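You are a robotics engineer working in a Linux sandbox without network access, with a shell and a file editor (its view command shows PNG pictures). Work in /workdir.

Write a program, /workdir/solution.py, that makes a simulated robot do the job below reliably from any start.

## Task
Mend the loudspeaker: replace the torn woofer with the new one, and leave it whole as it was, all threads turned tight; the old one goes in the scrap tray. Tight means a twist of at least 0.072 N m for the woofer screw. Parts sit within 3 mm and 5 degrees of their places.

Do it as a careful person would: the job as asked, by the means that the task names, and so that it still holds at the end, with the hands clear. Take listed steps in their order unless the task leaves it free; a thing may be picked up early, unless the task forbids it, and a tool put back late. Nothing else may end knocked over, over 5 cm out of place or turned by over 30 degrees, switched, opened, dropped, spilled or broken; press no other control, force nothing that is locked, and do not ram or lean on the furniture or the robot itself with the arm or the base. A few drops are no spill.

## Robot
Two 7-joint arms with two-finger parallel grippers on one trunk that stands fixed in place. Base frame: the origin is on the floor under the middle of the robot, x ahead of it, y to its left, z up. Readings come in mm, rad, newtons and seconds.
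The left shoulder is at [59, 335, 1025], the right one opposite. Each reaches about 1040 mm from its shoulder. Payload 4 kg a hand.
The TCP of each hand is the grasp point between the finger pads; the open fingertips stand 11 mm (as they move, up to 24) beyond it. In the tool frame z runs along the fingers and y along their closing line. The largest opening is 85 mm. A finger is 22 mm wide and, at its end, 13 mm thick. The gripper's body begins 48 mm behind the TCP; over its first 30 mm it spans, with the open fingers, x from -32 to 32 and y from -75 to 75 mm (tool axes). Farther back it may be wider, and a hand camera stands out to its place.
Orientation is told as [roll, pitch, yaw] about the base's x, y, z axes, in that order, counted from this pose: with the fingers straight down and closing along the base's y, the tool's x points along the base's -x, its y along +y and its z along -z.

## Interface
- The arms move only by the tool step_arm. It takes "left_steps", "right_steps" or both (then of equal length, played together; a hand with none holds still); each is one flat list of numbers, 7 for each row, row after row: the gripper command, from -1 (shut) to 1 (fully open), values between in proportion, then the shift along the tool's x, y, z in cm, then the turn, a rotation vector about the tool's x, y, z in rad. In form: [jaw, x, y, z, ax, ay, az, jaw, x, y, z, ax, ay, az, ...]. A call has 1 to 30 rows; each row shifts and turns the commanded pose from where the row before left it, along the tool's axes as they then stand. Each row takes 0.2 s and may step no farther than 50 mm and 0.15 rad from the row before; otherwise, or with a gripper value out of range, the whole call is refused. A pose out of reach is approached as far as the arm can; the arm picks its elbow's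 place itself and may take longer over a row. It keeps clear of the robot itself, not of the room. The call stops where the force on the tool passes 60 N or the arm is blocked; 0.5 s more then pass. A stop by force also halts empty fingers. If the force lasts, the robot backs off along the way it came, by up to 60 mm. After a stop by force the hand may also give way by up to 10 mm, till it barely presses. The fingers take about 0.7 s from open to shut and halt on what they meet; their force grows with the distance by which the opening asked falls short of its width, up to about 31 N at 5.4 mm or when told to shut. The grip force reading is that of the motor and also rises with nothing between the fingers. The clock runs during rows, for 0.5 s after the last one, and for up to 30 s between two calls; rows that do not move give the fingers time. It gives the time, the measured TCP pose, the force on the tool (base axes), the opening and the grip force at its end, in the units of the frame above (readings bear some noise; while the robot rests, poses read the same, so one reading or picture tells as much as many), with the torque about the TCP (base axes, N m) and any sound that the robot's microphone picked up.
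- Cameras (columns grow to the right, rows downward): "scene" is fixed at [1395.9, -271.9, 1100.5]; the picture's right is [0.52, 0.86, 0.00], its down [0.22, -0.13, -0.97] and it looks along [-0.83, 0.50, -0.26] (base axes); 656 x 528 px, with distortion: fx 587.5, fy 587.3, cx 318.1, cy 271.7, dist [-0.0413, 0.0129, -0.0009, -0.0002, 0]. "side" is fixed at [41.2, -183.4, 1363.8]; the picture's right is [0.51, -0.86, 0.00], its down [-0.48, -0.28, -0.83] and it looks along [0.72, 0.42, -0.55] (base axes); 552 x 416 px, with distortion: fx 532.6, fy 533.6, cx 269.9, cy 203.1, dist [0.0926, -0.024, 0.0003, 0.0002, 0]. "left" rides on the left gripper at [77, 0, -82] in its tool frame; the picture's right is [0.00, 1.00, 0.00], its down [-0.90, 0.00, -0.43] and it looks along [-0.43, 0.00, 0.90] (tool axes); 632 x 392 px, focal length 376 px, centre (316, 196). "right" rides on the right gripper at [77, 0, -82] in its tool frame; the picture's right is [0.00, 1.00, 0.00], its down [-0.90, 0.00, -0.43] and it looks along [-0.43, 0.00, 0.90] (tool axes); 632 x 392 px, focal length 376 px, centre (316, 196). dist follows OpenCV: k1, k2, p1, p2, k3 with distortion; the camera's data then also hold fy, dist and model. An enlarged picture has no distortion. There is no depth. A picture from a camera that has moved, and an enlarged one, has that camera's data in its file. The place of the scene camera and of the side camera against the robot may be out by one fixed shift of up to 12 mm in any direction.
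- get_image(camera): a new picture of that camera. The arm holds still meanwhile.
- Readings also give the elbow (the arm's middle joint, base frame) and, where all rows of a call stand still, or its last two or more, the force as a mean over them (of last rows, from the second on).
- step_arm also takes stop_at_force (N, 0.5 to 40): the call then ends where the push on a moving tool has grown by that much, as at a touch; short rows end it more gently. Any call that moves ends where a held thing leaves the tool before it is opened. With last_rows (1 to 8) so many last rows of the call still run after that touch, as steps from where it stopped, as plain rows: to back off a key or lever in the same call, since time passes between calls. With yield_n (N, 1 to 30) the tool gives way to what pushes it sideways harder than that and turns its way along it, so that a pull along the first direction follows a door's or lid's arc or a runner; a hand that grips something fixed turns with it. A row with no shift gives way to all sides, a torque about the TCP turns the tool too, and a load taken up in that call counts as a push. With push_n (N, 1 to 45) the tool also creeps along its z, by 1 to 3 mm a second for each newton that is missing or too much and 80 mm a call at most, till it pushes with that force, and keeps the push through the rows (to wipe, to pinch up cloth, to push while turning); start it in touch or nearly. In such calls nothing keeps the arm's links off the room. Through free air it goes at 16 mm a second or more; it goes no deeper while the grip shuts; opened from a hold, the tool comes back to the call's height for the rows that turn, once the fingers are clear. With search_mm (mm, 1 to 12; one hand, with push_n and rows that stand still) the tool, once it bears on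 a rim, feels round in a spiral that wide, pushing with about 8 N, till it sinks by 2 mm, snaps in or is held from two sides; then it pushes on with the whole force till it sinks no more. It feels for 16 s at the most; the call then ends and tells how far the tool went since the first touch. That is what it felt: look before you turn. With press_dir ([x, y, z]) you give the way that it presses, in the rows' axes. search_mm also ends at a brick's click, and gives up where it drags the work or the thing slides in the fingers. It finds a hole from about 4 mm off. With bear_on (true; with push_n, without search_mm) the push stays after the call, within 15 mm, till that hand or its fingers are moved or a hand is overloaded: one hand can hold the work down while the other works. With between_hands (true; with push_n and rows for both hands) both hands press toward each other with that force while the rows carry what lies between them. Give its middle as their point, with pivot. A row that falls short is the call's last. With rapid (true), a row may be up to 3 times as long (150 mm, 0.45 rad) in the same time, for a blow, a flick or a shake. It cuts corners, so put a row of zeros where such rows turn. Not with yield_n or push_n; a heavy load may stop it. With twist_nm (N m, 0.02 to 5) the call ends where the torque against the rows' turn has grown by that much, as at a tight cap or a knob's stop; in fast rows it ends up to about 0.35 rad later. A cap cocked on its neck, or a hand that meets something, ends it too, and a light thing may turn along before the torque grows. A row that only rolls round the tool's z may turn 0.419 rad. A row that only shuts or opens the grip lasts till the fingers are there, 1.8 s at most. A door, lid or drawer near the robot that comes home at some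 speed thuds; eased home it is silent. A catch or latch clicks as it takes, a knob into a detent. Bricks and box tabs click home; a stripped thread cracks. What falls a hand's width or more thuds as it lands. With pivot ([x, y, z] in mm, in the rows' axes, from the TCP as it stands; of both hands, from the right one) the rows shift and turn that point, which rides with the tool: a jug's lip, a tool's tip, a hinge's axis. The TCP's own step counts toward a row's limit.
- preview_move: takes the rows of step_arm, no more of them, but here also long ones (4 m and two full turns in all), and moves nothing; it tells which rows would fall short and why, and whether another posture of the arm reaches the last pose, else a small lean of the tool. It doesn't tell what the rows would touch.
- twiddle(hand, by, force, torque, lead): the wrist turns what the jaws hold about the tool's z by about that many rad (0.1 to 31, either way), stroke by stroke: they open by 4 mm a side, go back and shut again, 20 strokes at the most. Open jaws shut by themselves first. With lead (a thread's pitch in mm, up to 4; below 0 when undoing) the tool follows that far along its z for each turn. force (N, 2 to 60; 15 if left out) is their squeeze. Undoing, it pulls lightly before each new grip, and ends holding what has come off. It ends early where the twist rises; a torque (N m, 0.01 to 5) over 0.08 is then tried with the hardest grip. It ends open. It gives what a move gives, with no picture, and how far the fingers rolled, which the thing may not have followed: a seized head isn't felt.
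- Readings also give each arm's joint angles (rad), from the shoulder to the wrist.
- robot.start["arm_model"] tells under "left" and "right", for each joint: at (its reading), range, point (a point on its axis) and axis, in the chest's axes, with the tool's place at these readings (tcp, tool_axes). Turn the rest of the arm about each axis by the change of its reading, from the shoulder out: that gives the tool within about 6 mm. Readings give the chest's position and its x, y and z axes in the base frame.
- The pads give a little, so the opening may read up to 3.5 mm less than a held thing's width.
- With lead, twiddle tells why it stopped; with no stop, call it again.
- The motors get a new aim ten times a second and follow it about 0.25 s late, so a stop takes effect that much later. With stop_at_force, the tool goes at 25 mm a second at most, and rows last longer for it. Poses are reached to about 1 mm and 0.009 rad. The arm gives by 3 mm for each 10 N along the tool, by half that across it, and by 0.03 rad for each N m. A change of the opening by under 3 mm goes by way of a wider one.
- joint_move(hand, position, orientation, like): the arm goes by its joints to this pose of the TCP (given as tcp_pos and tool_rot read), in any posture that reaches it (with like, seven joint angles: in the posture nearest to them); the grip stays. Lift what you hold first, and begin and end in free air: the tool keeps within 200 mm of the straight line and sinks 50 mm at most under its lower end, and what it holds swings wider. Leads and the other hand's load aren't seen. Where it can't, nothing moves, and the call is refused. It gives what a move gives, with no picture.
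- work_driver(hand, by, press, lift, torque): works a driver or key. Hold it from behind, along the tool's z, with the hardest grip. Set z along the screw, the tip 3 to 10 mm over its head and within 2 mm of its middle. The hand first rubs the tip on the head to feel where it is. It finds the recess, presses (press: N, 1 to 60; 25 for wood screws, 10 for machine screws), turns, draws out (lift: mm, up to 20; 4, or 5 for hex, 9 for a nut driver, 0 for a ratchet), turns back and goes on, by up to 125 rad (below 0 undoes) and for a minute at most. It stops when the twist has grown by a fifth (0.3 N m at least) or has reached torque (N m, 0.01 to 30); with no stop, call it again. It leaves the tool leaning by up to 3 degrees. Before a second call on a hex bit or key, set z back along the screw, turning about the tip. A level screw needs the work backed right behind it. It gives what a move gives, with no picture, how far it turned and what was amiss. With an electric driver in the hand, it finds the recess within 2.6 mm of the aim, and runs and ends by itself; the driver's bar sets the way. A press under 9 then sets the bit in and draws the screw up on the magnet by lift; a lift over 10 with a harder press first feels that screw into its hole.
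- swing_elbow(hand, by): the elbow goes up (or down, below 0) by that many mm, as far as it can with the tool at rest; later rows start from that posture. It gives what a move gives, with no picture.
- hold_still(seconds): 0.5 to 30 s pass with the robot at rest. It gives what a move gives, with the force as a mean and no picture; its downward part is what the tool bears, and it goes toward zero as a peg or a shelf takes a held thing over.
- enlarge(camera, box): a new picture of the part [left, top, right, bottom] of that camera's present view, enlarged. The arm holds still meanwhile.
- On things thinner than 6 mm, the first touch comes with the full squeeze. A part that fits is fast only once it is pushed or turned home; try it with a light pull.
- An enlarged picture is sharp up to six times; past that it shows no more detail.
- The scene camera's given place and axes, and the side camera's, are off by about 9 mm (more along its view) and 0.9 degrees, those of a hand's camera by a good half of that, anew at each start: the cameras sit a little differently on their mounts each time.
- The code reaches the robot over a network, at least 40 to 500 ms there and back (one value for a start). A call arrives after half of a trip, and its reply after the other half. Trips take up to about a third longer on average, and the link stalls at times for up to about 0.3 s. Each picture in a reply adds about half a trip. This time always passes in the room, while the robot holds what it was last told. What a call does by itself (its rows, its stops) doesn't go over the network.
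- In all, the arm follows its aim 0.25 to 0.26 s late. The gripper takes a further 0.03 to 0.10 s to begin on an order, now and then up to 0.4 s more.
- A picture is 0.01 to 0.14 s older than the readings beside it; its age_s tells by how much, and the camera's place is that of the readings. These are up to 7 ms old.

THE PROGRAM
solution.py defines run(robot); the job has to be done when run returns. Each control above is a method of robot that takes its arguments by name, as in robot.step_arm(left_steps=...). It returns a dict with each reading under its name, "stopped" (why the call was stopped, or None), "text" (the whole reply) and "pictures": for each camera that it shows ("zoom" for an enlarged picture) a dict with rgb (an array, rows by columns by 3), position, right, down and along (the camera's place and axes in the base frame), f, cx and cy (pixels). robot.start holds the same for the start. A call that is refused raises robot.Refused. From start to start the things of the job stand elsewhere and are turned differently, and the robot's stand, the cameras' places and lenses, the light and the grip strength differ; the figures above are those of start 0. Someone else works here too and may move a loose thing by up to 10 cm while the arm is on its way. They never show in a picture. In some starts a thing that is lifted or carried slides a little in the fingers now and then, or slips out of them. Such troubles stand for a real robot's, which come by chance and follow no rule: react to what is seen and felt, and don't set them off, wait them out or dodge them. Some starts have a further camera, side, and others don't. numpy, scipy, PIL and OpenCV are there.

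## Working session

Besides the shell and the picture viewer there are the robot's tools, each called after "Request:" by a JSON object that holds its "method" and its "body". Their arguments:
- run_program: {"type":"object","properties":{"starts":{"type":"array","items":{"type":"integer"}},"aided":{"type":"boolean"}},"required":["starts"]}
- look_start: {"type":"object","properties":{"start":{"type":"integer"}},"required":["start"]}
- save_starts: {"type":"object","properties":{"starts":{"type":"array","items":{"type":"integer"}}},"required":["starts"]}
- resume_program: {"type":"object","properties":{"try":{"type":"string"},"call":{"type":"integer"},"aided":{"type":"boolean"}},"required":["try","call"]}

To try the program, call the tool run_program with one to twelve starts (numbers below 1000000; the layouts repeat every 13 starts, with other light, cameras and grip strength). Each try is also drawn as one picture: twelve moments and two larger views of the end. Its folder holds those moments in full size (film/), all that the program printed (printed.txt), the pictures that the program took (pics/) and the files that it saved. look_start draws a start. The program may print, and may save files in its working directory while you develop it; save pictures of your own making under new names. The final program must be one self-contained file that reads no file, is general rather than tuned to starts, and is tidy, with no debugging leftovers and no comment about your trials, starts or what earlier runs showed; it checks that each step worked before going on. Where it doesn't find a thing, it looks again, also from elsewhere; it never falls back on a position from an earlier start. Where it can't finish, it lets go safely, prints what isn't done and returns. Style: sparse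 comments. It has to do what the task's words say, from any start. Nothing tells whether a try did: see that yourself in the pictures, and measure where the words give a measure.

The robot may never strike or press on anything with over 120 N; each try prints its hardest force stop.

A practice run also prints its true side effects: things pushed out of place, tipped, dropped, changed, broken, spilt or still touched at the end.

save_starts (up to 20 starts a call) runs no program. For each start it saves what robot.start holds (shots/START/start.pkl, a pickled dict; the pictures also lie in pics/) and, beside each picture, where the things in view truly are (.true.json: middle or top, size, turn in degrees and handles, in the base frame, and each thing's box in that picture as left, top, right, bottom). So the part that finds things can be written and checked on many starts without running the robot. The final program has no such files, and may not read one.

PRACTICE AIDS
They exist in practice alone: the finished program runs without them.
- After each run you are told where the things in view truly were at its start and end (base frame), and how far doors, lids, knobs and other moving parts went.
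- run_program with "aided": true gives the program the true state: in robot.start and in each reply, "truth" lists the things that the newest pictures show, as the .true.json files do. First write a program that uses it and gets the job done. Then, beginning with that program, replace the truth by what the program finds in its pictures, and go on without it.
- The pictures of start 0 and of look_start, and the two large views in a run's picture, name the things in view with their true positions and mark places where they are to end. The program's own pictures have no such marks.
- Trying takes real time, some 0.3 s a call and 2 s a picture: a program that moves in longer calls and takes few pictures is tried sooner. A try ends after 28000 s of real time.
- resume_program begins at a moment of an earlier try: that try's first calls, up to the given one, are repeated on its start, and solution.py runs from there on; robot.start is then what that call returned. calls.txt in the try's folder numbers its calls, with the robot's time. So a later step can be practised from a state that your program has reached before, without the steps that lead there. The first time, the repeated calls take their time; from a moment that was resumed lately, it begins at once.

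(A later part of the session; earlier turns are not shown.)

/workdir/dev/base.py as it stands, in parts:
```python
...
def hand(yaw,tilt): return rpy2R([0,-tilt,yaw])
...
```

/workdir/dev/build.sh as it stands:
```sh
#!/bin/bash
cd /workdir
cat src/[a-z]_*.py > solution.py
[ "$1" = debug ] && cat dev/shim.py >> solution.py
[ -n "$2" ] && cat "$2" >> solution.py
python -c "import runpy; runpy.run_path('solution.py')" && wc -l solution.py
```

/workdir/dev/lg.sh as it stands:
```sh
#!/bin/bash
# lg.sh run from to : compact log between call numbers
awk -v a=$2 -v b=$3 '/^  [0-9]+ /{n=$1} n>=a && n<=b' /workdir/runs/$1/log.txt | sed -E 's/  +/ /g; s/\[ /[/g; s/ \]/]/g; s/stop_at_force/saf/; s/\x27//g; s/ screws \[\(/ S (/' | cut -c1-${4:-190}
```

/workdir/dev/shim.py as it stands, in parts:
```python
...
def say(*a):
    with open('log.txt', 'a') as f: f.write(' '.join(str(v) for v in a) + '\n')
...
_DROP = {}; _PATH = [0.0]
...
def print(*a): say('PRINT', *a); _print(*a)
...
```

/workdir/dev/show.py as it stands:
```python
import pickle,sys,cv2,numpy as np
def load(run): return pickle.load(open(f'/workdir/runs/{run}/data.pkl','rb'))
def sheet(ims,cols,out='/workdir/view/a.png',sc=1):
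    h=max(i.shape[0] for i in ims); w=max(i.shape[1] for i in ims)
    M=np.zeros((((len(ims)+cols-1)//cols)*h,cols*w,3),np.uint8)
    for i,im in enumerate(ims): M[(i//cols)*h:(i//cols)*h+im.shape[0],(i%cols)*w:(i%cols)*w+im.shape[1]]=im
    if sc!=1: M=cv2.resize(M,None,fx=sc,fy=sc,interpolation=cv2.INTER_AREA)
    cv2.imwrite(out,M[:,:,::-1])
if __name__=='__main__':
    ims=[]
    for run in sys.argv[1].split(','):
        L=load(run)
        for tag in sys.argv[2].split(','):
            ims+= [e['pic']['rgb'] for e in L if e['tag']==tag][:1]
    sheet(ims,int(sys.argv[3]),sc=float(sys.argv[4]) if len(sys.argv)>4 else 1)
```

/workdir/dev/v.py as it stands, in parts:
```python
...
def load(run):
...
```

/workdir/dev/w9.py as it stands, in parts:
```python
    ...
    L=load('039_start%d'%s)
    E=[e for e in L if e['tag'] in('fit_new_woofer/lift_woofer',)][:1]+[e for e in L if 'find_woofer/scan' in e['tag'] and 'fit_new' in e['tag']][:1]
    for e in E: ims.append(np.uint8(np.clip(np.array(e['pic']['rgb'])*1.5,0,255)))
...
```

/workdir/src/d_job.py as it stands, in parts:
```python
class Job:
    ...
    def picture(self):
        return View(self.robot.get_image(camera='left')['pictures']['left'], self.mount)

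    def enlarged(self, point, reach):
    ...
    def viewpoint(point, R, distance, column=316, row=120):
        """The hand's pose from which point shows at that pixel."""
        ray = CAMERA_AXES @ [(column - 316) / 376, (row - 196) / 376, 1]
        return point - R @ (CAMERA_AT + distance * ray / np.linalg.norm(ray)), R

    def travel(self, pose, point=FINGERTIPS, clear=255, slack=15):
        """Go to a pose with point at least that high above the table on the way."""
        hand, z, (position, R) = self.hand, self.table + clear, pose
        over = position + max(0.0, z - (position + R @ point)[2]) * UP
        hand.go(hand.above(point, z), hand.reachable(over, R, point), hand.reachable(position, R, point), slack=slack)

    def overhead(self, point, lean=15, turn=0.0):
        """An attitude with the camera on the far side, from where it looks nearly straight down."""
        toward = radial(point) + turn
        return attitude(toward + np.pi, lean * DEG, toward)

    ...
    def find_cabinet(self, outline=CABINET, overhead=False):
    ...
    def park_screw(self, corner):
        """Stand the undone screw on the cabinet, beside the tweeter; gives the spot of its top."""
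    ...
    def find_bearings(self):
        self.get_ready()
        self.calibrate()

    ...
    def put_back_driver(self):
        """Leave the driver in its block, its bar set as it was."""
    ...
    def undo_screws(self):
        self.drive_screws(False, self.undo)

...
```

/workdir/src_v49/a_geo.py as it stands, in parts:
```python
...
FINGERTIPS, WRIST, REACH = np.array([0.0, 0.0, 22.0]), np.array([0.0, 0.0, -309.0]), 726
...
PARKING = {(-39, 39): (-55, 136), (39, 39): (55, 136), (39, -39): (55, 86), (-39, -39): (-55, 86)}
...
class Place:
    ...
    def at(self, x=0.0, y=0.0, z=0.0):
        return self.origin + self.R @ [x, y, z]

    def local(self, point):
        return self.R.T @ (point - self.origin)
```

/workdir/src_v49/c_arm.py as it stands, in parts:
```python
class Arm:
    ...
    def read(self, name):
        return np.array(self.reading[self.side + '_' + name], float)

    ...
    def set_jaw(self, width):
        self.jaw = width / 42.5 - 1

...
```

```bash
cd /workdir; for r in 045_start135 049_start145; do echo == $r; awk '/fit_new_woofer/{f=1} /insert_screw/{f=0} f' runs/$r/log.txt | grep -E "^# (woofer|feed|cabinet|search)|settle|free|stop_at|slipped|left the" | grep -v "/feed" | sed -E 's/  +/ /g; s/\[ /[/g; s/\x27//g; s/fit_new_woofer\///' | cut -c1-150; done
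```

```text
== 045_start135
# settle OPEN_CABINET [566.42 -64.4 871.11] -1.9 sup 0.72
# cabinet [566.42 -64.4 871.11] -1.94 sup 0.72
# search WOOFER [325.9 -67.13 792.11] 34.4 sup 0.99
# settle WOOFER [325.7 -66.7 792.11] 34.3 sup 0.79
# settle WOOFER [325.97 -66.72 795.61] 32.0 sup 0.29
# search WOOFER [325.23 -66.47 795.61] 34.1 sup 0.29
 204 349 lift_woofer l 6 {stop_at_force: 4} [322.8 -66. 817.5] F [0.1 -0.1 -0.8] Tz -0.01 w 33.5 j 1.88 -1.33 
 208 355 lift_woofer l 5 {stop_at_force: 14} [319.2 -67.1 826.5] F [-0.5 -0.1 -4.7] Tz -0.02 w 19.6 j 1.87 -1.33 
# free WOOFER [566.2 -63.91 954.4 ] sup 0.66
# woofer [-3.45 0.11 23.76] moved [-3.6 -0.08 0.33] tilt [0.34 -0.1 ]
# settle BOX [566.76 -64.42 871.11] -2.0 sup 0.47
 213 366 seat_woofer l 13 {stop_at_force: 3} [563.9 -62. 906.2] F [0.1 0. -3.4] Tz 0.0 w 19.6 j 1.32 -0.05 
# feed False [0.76 -0.46 3.46]
# free WOOFER [570.19 -66.68 958.6 ] sup 0.67
# woofer [-3.44 0.12 23.73] moved [0.01 0.02 -0.03] tilt [-1.57 1.35]
# settle BOX [566.6 -64.54 871.11] -2.0 sup 0.46
 287 460 seat_woofer l 13 {stop_at_force: 3} [565.9 -64.6 907. ] F [0.1 0.1 -3.6] Tz -0.01 w 19.6 j 1.28 -0.05 
# feed True [1.44 1.08 0.74]
# settle CABINET [566.91 -64.61 871.11] -1.9 sup 0.66
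# cabinet [566.91 -64.61 871.11] -1.91 sup 0.66
# settle CONE [570.43 -64.51 872.11] 0.0 sup 0.60
# settle BOX [566.47 -64.45 871.11] -1.9 sup 0.69
# cabinet [566.47 -64.45 871.11] -1.90 sup 0.69
# search CONE [585.36 -56.49 792.11] 0.0 sup 0.00
# search CONE [572.08 38.24 872.11] 0.0 sup 0.21
# search CONE [538.34 -56.6 922.11] 0.0 sup 0.22
# search CONE [654.89 -58.81 792.11] 0.0 sup 0.07
# search CONE [572.08 38.24 872.11] 0.0 sup 0.21
# search CONE [652.11 -37.42 922.11] 0.0 sup 0.33
# search CONE [515.34 63.41 792.11] 0.0 sup 0.11
# search CONE [572.08 38.24 872.11] 0.0 sup 0.21
# search CONE [540.18 46.54 922.11] 0.0 sup 0.12
# search CONE [508.51 61.08 792.11] 0.0 sup 0.11
# search CONE [483.62 49.31 872.11] 0.0 sup 0.08
# search CONE [474.81 44.25 922.11] 0.0 sup 0.07
# search CONE [583.87 -115.89 792.11] 0.0 sup 0.08
# search CONE [570.68 -65.01 872.11] 0.0 sup 0.53
# search CONE [538.34 -56.6 922.11] 0.0 sup 0.22
# search CONE [755.16 -48.34 792.11] 0.0 sup 0.29
# search CONE [700.01 -55.49 872.11] 0.0 sup 0.31
# search CONE [652.11 -37.42 922.11] 0.0 sup 0.33
# search CONE [467.12 -91.73 792.11] 0.0 sup 0.00
# search CONE [445.66 -176.4 872.11] 0.0 sup 0.06
# search CONE [423.93 -150.71 922.11] 0.0 sup 0.07
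# search CONE [497.25 179.21 792.11] 0.0 sup 0.14
# search CONE [546.44 137.98 872.11] 0.0 sup 0.14
# search CONE [464. 137.35 922.11] 0.0 sup 0.07
# search CONE [597.24 -122.3 792.11] 0.0 sup 0.12
# search CONE [700.05 -55.49 872.11] 0.0 sup 0.31
# search CONE [620.96 -113.49 922.11] 0.0 sup 0.18
# search CONE [413.03 67.94 792.11] 0.0 sup 0.04
# search CONE [399.78 58.62 872.11] 0.0 sup 0.00
# search CONE [357.28 28.61 922.11] 0.0 sup 0.00
# search CONE [694.66 111.2 792.11] 0.0 sup 0.12
# search CONE [659.45 111.85 872.11] 0.0 sup 0.11
# search CONE [618.81 103.71 922.11] 0.0 sup 0.11
# search CONE [583.87 -115.89 792.11] 0.0 sup 0.08
# search CONE [548.23 -105.05 872.11] 0.0 sup 0.10
# search CONE [505.56 -188. 922.11] 0.0 sup 0.03
# search CONE [442.07 151.38 792.11] 0.0 sup 0.14
# search CONE [469.54 155.5 872.11] 0.0 sup 0.11
# search CONE [463.91 136.62 922.11] 0.0 sup 0.07
# settle WOOFER [570.74 -65. 872.11] -1.1 sup 0.46
# settle WOOFER [570.64 -65.45 875.61] -1.5 sup 0.54
 332 527 lift_woofer l 6 {stop_at_force: 4} [567. -59.8 900.3] F [-0.6 -0.1 0.5] Tz -0.02 w 34.2 j 1.30 -0.09 
 337 534 lift_woofer l 5 {stop_at_force: 14} [566.5 -63.1 912. ] F [-0.1 0.4 -3.4] Tz 0.03 w 19.9 j 1.29 -0.10 
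# free WOOFER [567.33 -65.67 953.72] sup 0.67
# woofer [-5.02 -0.09 26.54] moved [-4.38 0.24 2.38] tilt [-1.29 -0.07]
# settle BOX [566.81 -64.5 871.11] -2.0 sup 0.49
 343 544 seat_woofer l 13 {stop_at_force: 3} [566.1 -62. 910.6] F [0.8 0.7 -3.8] Tz -0.01 w 19.9 j 1.27 -0.07 
# feed False [0.58 -1.74 5.63]
# free WOOFER [568.34 -68.75 956.22] sup 0.68
# woofer [-5. -0.05 26.58] moved [0.02 0.04 0.04] tilt [-0.43 0.62]
# settle BOX [566.72 -64.55 871.11] -2.0 sup 0.47
 420 641 seat_woofer l 13 {stop_at_force: 3} [565.4 -62.2 910.6] F [0.4 -0.7 -4.6] Tz 0.0 w 19.9 j 1.26 -0.07 
# feed True [-1.54 0.75 -0.12]
# settle CABINET [566.65 -64.92 871.11] -1.9 sup 0.70
# cabinet [566.65 -64.92 871.11] -1.91 sup 0.70
# settle CONE [567.02 -65.16 872.11] 0.0 sup 1.00
== 049_start145
# settle OPEN_CABINET [629.8 21.6 870.26] 3.4 sup 0.70
# cabinet [629.8 21.6 870.26] 3.39 sup 0.70
# search WOOFER [448.33 13.09 791.26] 60.2 sup 0.99
# settle WOOFER [449.55 12.72 791.26] 60.2 sup 0.79
# settle WOOFER [449.48 13.47 794.76] 60.3 sup 0.37
# search WOOFER [449.49 13.45 794.76] 60.3 sup 0.37
 200 357 lift_woofer l 6 {stop_at_force: 4} [447. 17.5 816.1] F [0. 0.1 0.4] Tz 0.01 w 34.6 j 1.90 0.51 
 204 364 lift_woofer l 5 {stop_at_force: 14} [446.4 17.3 826.3] F [0.3 -0.1 -4.2] Tz -0.01 w 19.9 j 1.90 0.50 
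# free WOOFER [629.83 21.76 952.55] sup 0.66
# woofer [-1.72 0.22 26.01] moved [-0.65 0.16 2.23] tilt [0.35 0.16]
# settle BOX [629.34 21.59 870.26] 3.3 sup 0.51
 209 374 seat_woofer l 13 {stop_at_force: 3} [625.3 24.8 907.5] F [0.9 -0.5 -3.9] Tz 0.01 w 19.9 j 1.30 0.09 
# feed False [1.76 -1.58 3.61]
# free WOOFER [629.35 21.52 955.61] sup 0.66
# woofer [-1.8 0.23 26.07] moved [-0.08 0.01 0.06] tilt [0.38 0.16]
# settle BOX [629.21 21.7 870.26] 3.3 sup 0.46
 274 460 seat_woofer l 13 {stop_at_force: 3} [625.3 24.1 907.4] F [-0.4 0.1 -4.9] Tz -0.01 w 19.5 j 1.31 0.11 
# feed True [-0.03 -0.49 -0.55]
# settle CABINET [629.65 21.6 870.26] 3.4 sup 0.73
# cabinet [629.65 21.6 870.26] 3.35 sup 0.73
# settle CONE [629.69 21.48 871.26] 0.0 sup 1.00
```

```bash
cd /workdir; dev/lg.sh 049_start145 205 285 140 | sed 's/fit_new_woofer\/seat_woofer//' | grep -E "saf|miss|feed (T|F)|woofer|BOX" | head -60
```

```text
 205 366 fit_new_woofer/lift_woofer l 6 [446.5 16.6 876.7] F [0.9 -0.2 -3.9] Tz -0.04 w 19.9 j 1.84 0.52 
# woofer [-1.72 0.22 26.01] moved [-0.65 0.16 2.23] tilt [0.35 0.16]
# settle BOX [629.34 21.59 870.26] 3.3 sup 0.51
# put miss [-0.15 -0.3 -0.2]
 209 374  l 13 {saf: 3} [625.3 24.8 907.5] F [0.9 -0.5 -3.9] Tz 0.01 w 19.9 j 1.30 0.09 
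# put miss [0.3 0.07 -0.71]
 212 379 /feed l 6 {saf: 2} [626.3 23.9 897.9] F [-0.7 -0.3 -2.8] Tz 0.01 w 19.9 j 1.30 0.09 !! [TOUCH]
# put miss [0.09 0.16 -0.05]
 216 383 /feed l 5 {saf: 2} [624.6 24.4 897.8] F [0.8 -0.6 -4.8] Tz -0.07 w 19.9 j 1.32 0.09 !! [TOUCH]
# put miss [0.32 -0.09 -0.02]
 221 389 /feed l 5 {saf: 2} [625.5 23.3 899.] F [0.7 -0.4 -3.] Tz 0.02 w 19.9 j 1.31 0.09 !! [TOUCH]
# put miss [-0.11 0.24 -0.23]
 224 394 /feed l 6 {saf: 2} [625.6 24.3 897.7] F [0.6 0.4 -2.5] Tz 0.01 w 19.9 j 1.31 0.09 !! [TOUCH]
# put miss [0.06 -0.27 -0.06]
 230 401 /feed l 5 {saf: 2} [625.8 25.2 899.6] F [0.7 -2.5 -4.4] Tz -0.1 w 19.9 j 1.32 0.09 !! [TOUCH]
# put miss [-0.28 0.05 0.26]
 236 409 /feed l 6 {saf: 2} [623.1 24.3 898.9] F [-0.3 0.1 -2.8] Tz 0.03 w 19.9 j 1.32 0.08 !! [TOUCH]
# put miss [-0.01 -0.18 -0.4]
 239 413 /feed l 6 {saf: 2} [627.3 25. 898.7] F [-0.2 0.2 -3.6] Tz 0.01 w 19.9 j 1.30 0.09 !! [TOUCH]
# put miss [-0.18 -0.55 0.2]
 245 421 /feed l 6 {saf: 2} [625.7 23. 898.6] F [0.4 1.1 -2.6] Tz 0.02 w 19.5 j 1.31 0.10 !! [TOUCH]
# put miss [0.36 0.09 -0.03]
 248 425 /feed l 6 {saf: 2} [624.5 25.4 898.8] F [-0.5 -0.4 -1.] Tz -0.05 w 19.5 j 1.31 0.08 !! [TOUCH]
# put miss [0.28 -0.65 0.99]
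 254 433 /feed l 6 {saf: 2} [627.3 23.8 899.1] F [-0.4 0.8 -3.] Tz 0.02 w 19.5 j 1.30 0.08 !! [TOUCH]
# put miss [-0.19 -0.27 0.71]
 257 437 /feed l 6 {saf: 2} [624.5 23.2 898.8] F [0.1 0. -2.] Tz 0.0 w 19.5 j 1.31 0.09 !! [TOUCH]
# put miss [-0.84 -0.08 -0.69]
 263 444 /feed l 6 {saf: 2} [624.7 25.9 899.] F [0.2 0.1 -2.7] Tz 0.0 w 19.5 j 1.32 0.09 !! [TOUCH]
# put miss [-0.17 -0.74 -0.]
 269 452 /feed l 6 {saf: 2} [627.1 22.5 899.1] F [-0.6 0.2 -2.3] Tz 0.04 w 19.5 j 1.30 0.09 !! [TOUCH]
# feed False [1.76 -1.58 3.61]
# woofer [-1.8 0.23 26.07] moved [-0.08 0.01 0.06] tilt [0.38 0.16]
# settle BOX [629.21 21.7 870.26] 3.3 sup 0.46
# put miss [-0.48 0.18 0.06]
 274 460  l 13 {saf: 3} [625.3 24.1 907.4] F [-0.4 0.1 -4.9] Tz -0.01 w 19.5 j 1.31 0.11 
# put miss [0.17 -0.09 -0.25]
 276 464 /feed l 6 {saf: 2} [625.3 23.9 896.3] F [0.1 0.7 -3.3] Tz 0.0 w 19.5 j 1.32 0.11 
# feed True [-0.03 -0.49 -0.55]
 279 469 fit_new_woofer/find_cabinet l 6 [576. 83.8 1019.4] F [0.2 0.4 -0.5] Tz 0.02 w 33.9 j 1.37 0.03 
 280 get_image fit_new_woofer/find_cabinet
# put miss [-0.55 -0.33 0.39]
```

```bash
cd /workdir; for f in runs/*/log.txt; do if ! grep -q '#DROP' $f; then l=$(grep -E "left the tool" $f | head -3 | awk '{print $1, $3}' | tr '\n' ';'); [ -n "$l" ] && echo "$(echo $f | cut -d/ -f2) $l $(grep PRINT $f | cut -c1-70)"; fi; done; ls runs | cut -c1-3 | uniq -c | tr '\n' ' '
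```

```text
025_start29 200 fit_new_woofer/carry; PRINT not done: the hand lost what it held
026_start47 315 set_way; PRINT not done: the hand lost what it held
026_start54 264 insert_screw/pick_screw; PRINT not done: the hand lost what it held
026_start58 309 take_driver; PRINT not done: the hand lost what it held
030_start0 201 tighten; PRINT not done: the hand lost what it held
030_start68 186 tighten; PRINT not done: the hand lost what it held
030_start71 168 tighten; PRINT not done: the hand lost what it held
030_start75 240 tighten; PRINT not done: the hand lost what it held
034_start103 115 park_screw/carry_screw/find_cabinet; PRINT stopped: the screw slipped out of the hand. Not done: take out s
037_start119 202 fit_new_woofer/carry; PRINT stopped: the woofer slipped out of the hand. Not done: fit new w
037_start123 215 fit_new_woofer/lift_woofer; PRINT stopped: the woofer slipped out of the hand. Not done: fit new w
043_start208 193 fit_new_woofer/seat_woofer/carry; PRINT stopped the loudspeaker is nowhere to be seen
044_start213 204 fit_new_woofer/lift_woofer; PRINT done: the new woofer is in, its screws are tight and the torn on
045_start125 185 scrap_old_woofer/lay_in_tray/carry; PRINT done: the new woofer is in, its screws are tight and the torn on
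049_start140 210 fit_new_woofer/lift_woofer; PRINT stopped: a screw could not be picked up. Not done: put in screws
049_start143 193 fit_new_woofer/seat_woofer/carry;355 dock_driver; PRINT stopped: the electric driver is nowhere to be seen. Not done: ti
      1 002       1 003       1 004       1 005       1 006       1 007       1 008       1 009       3 010       1 011       1 012       1 013       1 014       2 015      12 016       3 017       1 018       2 019       2 020       2 021       1 022       1 023       6 024       8 025      12 026       1 027       4 028       6 029       6 030       3 031       2 032       6 033      12 034       1 035       3 036      12 037      12 038      12 039       6 040       3 041       3 042       5 043       6 044      12 045      12 049       1 050      12 051      12 052 
```

```bash
cd /workdir; for f in runs/0[3-5]*/log.txt; do if ! grep -q '#DROP' $f; then grep -H "PRINT stop" $f | cut -c6-150; fi; done; cat dev/x11.py; cat dev/x6.py; cat dev/v.py
```

```text
034_start103/log.txt:PRINT stopped: the screw slipped out of the hand. Not done: take out screws, scrap old woofer, fit new woofer, put in screws
034_start109/log.txt:PRINT stopped: the loudspeaker cannot be made out. Not done: put in screws, tighten screws
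034_start111/log.txt:PRINT stopped: the driver could not be put back. Not done: undo screws, take out screws, scrap old woofer, fit new woofer, p
037_start119/log.txt:PRINT stopped: the woofer slipped out of the hand. Not done: fit new woofer, put in screws, tighten screws
037_start123/log.txt:PRINT stopped: the woofer slipped out of the hand. Not done: fit new woofer, put in screws, tighten screws
040_start205/log.txt:PRINT stopped a screw could not be picked up
041_start201/log.txt:PRINT stopped the bit did not go into a screw
041_start202/log.txt:PRINT stopped the bit did not go into a screw
041_start206/log.txt:PRINT stopped the left arm did not get there: out of reach
042_start202/log.txt:PRINT stopped the driver is not in the hand as it should be
043_start208/log.txt:PRINT stopped the loudspeaker is nowhere to be seen
043_start211/log.txt:PRINT stopped the screw is not in the hand as it should be
049_start140/log.txt:PRINT stopped: a screw could not be picked up. Not done: put in screws, tighten screws
049_start143/log.txt:PRINT stopped: the electric driver is nowhere to be seen. Not done: tighten screws


# practice only: let the driver fall somewhere on its way, then look
def _run(robot):
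    j = Job(robot); j.find_bearings()
    k = int(abs(hash(tuple(np.round(robot.start['left_joint angles'], 3)))) % 1000)
    _DROP['driver'] = [130 + 1.25 * k]; say('#PLAN', _DROP)
    try: j.undo_screws.__func__(j) if False else (j.find_cabinet(), j.take_driver(), j.set_way(False), j.draw_driver(), [j.undo(c) for c in CORNERS], j.dock_driver())
    except Slipped as e: say('#LOST', j.hand.at(j.tip))
    j.hand.set_jaw(85); n = [0]
    def find(view, middle):
        t = _T.get('electric cross screwdriver'); s = _T.get('electric cross screwdriver shaft'); b = [v for k, v in _T.items() if k.startswith('way bar')]
        say('#TRUE', t and (t['n'], t['centre'], t['yaw'], t['tilt'], t['size']), s and (s['n'], s['centre'], s.get('pivot')), b and (b[0]['n'], b[0]['centre']))
        n[0] += 1; return n[0] > 1
    j.scan('x', (450, 100), 21, find)


def _r(robot):
    j = Job(robot); rng = np.random.default_rng(int(abs(robot.start['left_tcp_pos'][0] * 1000 + robot.start['right_tcp_pos'][1] * 10)))
    steps = [j.find_bearings, j.undo_screws, j.take_out_screws, j.scrap_old_woofer, j.fit_new_woofer, j.put_in_screws, j.tighten_screws]
    try:
        for step in steps:
            _DROP['woofer'] = []
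            if step == j.scrap_old_woofer and rng.random() < 0.5: _DROP['woofer'] = [rng.uniform(10, 110)]
            if step == j.fit_new_woofer: _DROP['woofer'] = [rng.uniform(30, 190)]
            say('#PLAN', step.__name__, _DROP)
            step()
        print('done')
    except (Trouble, robot.Refused) as e:
        print('stopped', e, step.__name__)
    j.let_go()
_run = _r
import sys,pickle,glob,time; sys.path.insert(0,'/workdir/dev')
from show import load,sheet
for f in sorted(glob.glob('/workdir/src/[a-c]_*.py')): exec(open(f).read())
np.set_printoptions(suppress=True,precision=2,linewidth=200)
R16=['016_start%d'%i for i in (13,14,15,16,17,18,19,20,21,22,24)]
def tr(e,name):
    for t in e['truth'] or []:
        if t['name']==name: return t
def toolpose(e,side='left'):
    r=e['read']; return np.array(r[side+'_tcp_pos']),Rotation.from_euler('xyz',r[side+'_tool_rot']).as_matrix()@FLIP
def tags(L,*t): return [e for e in L if e['tag'] in t]
def flat(v,place,reach,grain):
    s=np.arange(-round(reach/grain),round(reach/grain)+1)*grain
    P=place.origin+s[None,:,None]*place.R[:,0]+s[::-1,None,None]*place.R[:,1]
    return np.uint8(np.nan_to_num(v.sample(v.pixel(P))))
def draw(v,outline,origin,R,col=(0,255,0),im=None,k=1):
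    if im is None: im=cv2.resize(np.array(v.picture['rgb']),None,fx=k,fy=k,interpolation=cv2.INTER_CUBIC)
    for p in v.pixel(origin+outline[:,:3]@R.T):
        q=(p+0.5)*k-0.5
        if abs(q).max()<5000: cv2.circle(im,(int(round(q[0]*8)),int(round(q[1]*8))),6,col,-1,cv2.LINE_AA,3)
    return im
MT=pickle.load(open('/workdir/dev/mounts.pkl','rb'))
def vw(run,e):
    m=e['mount'] if 'mount' in e else np.r_[MT[run][:6],0,0,0] if run in MT else np.zeros(9)
    v=View(e['pic'],Mount(*m) if len(m)==4 else Mount(CAMERA_AT,m[6:],m[:3],m[3:6])); v.picture=e['pic']; return v
def tplace(e,name,z):
    t=tr(e,name); return Place(level(t.get('centre',t.get('top')),z),t['yaw']*DEG)
def grid(im,reach,grain,step):
    im=im.copy(); n=round(reach/grain)
    for s in np.arange(-(reach//step)*step,reach+1e-6,step):
        k=int(round(s/grain))+n
        im[k,::6]=(0,255,0); im[::6,k]=(0,255,0)
    return im
def dpose(e):
    s=tr(e,'electric cross screwdriver shaft'); d=tr(e,'electric cross screwdriver')
    if not s or not d: return None
    tip=np.array(s['pivot']); z=np.array(d['centre'])-tip; z/=np.linalg.norm(z); x=heading(d['yaw']*DEG); x-=z*(x@z); x/=np.linalg.norm(x)
    return tip,np.array([x,np.cross(z,x),z]).T
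def moved(o,d): o=o.copy(); o[:,:3]+=d; return o

def load(run):
    out=[]
    with open(f'/workdir/runs/{run}/data.pkl','rb') as f:
        while True:
            try: e=pickle.load(f)
            except EOFError: break
            if isinstance(e,list): return e
            e['pic']['rgb']=cv2.imdecode(e['pic']['rgb'],1); out.append(e)
    return out
```

```bash
cd /workdir; cat > /tmp/a.py <<'E'
exec(open('/workdir/dev/v.py').read())
L=load('049_start140')
e=[e for e in L if e['n']==277][0]
im=cv2.resize(e['pic']['rgb'],None,fx=2,fy=2,interpolation=cv2.INTER_CUBIC)
e2=[e for e in L if e['n']==283][0]; e3=[e for e in L if e['n']==255][0]
row=np.hstack([cv2.resize(x['pic']['rgb'],(632,632)) for x in (e2,e3)])[:500]
print(e2['pic']['rgb'].shape)
cv2.imwrite('/workdir/view/a.png',np.vstack([im,row])[...,::-1])
E
python /tmp/a.py; cat shots/0/pics/*scene.true.json 2>/dev/null | head -c 1500; ls shots | head -3
```

```text
(392, 632, 3)
{"time_s": 0.0, "things": [{"name": "spare loudspeaker", "centre": [666.0, 184.0, 806.0], "size": [150.0, 230.0, 133.0], "yaw": 2.0, "tilt": 0, "foot_top_z": [740.0, 873.0], "box": [231, 253, 416, 390]}, {"name": "new woofer", "centre": [462.0, 99.0, 773.0], "size": [98.0, 98.0, 67.0], "yaw": -99.0, "tilt": 0, "foot_top_z": [740.0, 807.0], "box": [187, 283, 232, 327]}, {"name": "woofer screw", "centre": [630.0, 104.0, 867.0], "size": [9.0, 9.0, 16.0], "yaw": 2.0, "tilt": 0, "foot_top_z": [859.0, 875.0], "box": [261, 268, 266, 273]}, {"name": "woofer screw", "centre": [627.0, 182.0, 867.0], "size": [9.0, 9.0, 16.0], "yaw": 2.0, "tilt": 0, "foot_top_z": [859.0, 875.0]}, {"name": "woofer screw", "centre": [708.0, 106.0, 867.0], "size": [9.0, 9.0, 16.0], "yaw": 2.0, "tilt": 0, "foot_top_z": [859.0, 875.0], "box": [287, 282, 294, 286]}, {"name":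 "woofer screw", "centre": [705.0, 184.0, 867.0], "size": [9.0, 9.0, 16.0], "yaw": 2.0, "tilt": 0, "foot_top_z": [859.0, 875.0], "box": [335, 274, 342, 278]}, {"name": "torn woofer", "centre": [667.0, 144.0, 853.0], "size": [98.0, 98.0, 67.0], "yaw": 2.0, "tilt": 0, "foot_top_z": [820.0, 887.0], "box": [256, 263, 346, 289]}, {"name": "scrap tray", "top": [885.0, 125.0, 744.0], "size": [164.0, 164.0], "yaw": 0.0}, {"name": "electric cross screwdriver", "centre": [426.0, 289.0, 899.0], "size": [42.0, 42.0, 134.0], "yaw": -8.0, "tilt": 0, "foot_top_z": [832.0, 966.0], "box": [292, 183, 321, 255]}, {"name": "cross screwdriver", "centre": [509.00
1
10
```

View /workdir/view/a.png

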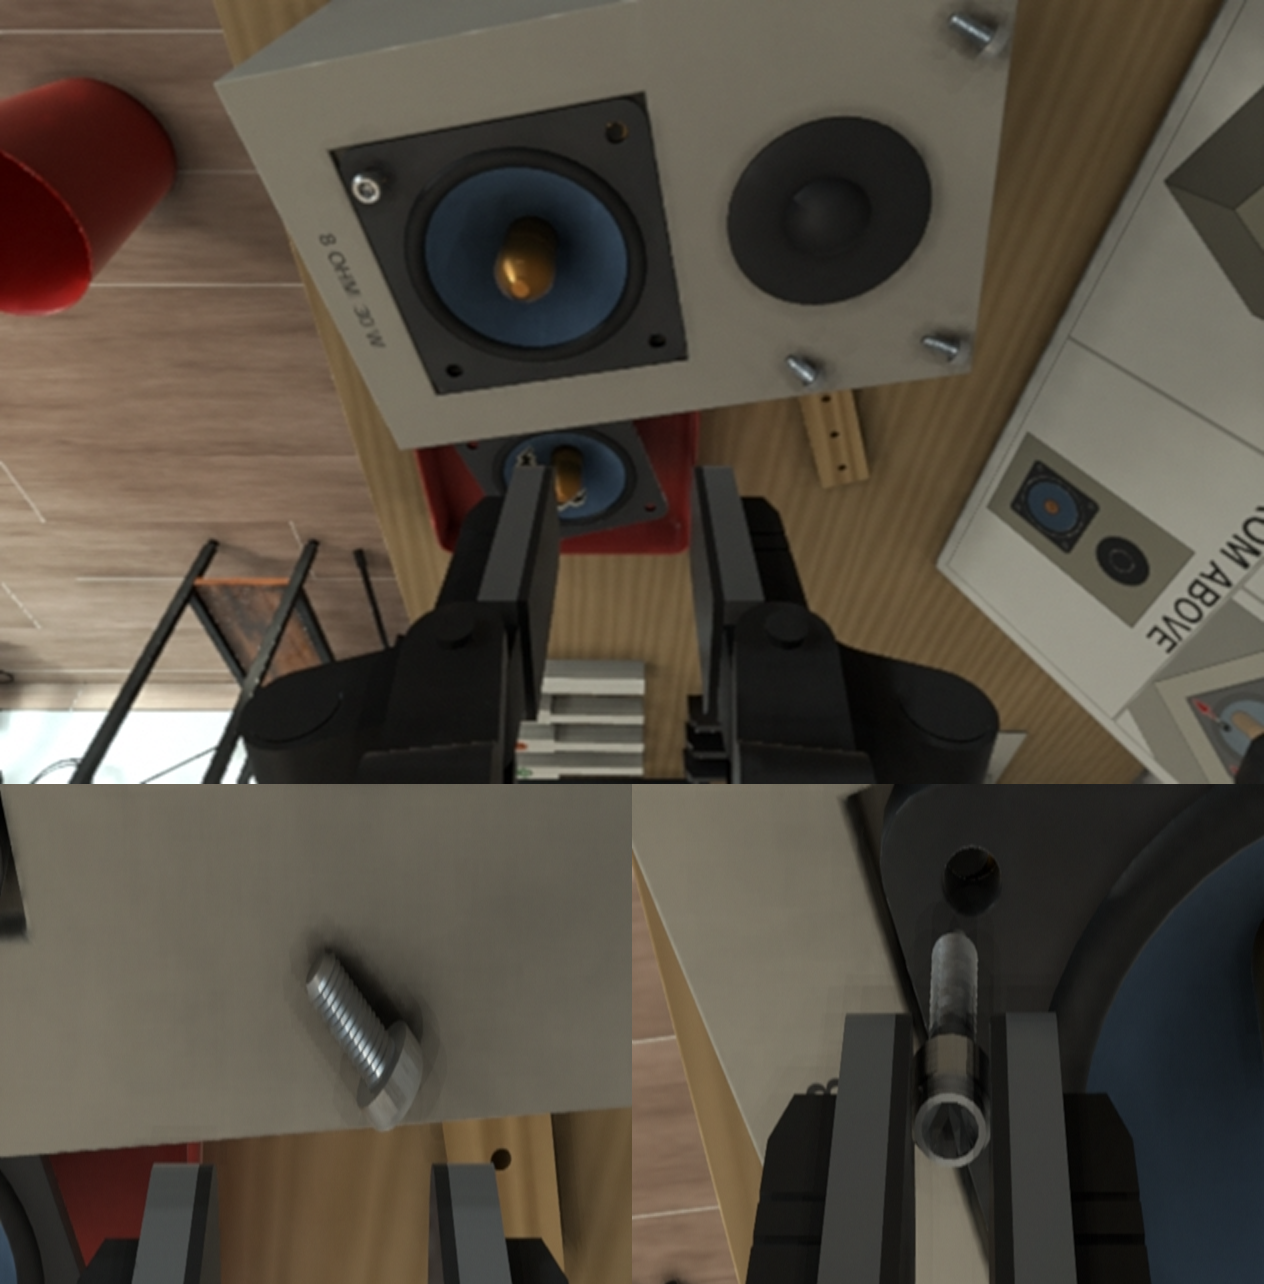

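```bash
cd /workdir; cp -r src src_v52; cat > dev/x12.py <<'E'


# practice only: let the screws fall on their way, then look
def _run(robot):
    j = Job(robot); j.find_bearings(); j.undo_screws(); j.put_back_driver()
    rng = np.random.default_rng(int(abs(robot.start['left_tcp_pos'][0] * 1000 + robot.start['right_tcp_pos'][1] * 10)))
    for corner in PARKING:
        _DROP['screw'] = [rng.uniform(2, 125)]; say('#PLAN', _DROP)
        try: j.park_screw(corner)
        except Trouble as e: say('#LOST', e, j.cabinet.local(j.hand.at(FINGERTIPS)))
    j.hand.set_jaw(85); seen = []
    def close():
        for t in list(_S):
            say('#TRUE', j.cabinet.local(np.array(t['centre'])), t['tilt'], t['yaw'], t['size'])
        for t in list(_S):
            if all(np.linalg.norm(np.array(t['centre']) - s) > 5 for s in seen):
                seen.append(np.array(t['centre'])); j.enlarged(seen[-1], 20); j.enlarged(seen[-1], 60)
    j.find_cabinet(overhead=True); close()
    for x, y in (-40, -20), (40, -20), (-40, 100), (40, 100): j.enlarged(j.cabinet.at(x, y, 3), 65)
    for x in -120, 120:
        m = j.cabinet.at(x, 60, -127); j.travel(j.viewpoint(m, j.overhead(m, 15 if x < 0 else 28), 330), slack=200); j.picture(); close()
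E
dev/build.sh debug dev/x12.py
```

```text
1287 solution.py
```

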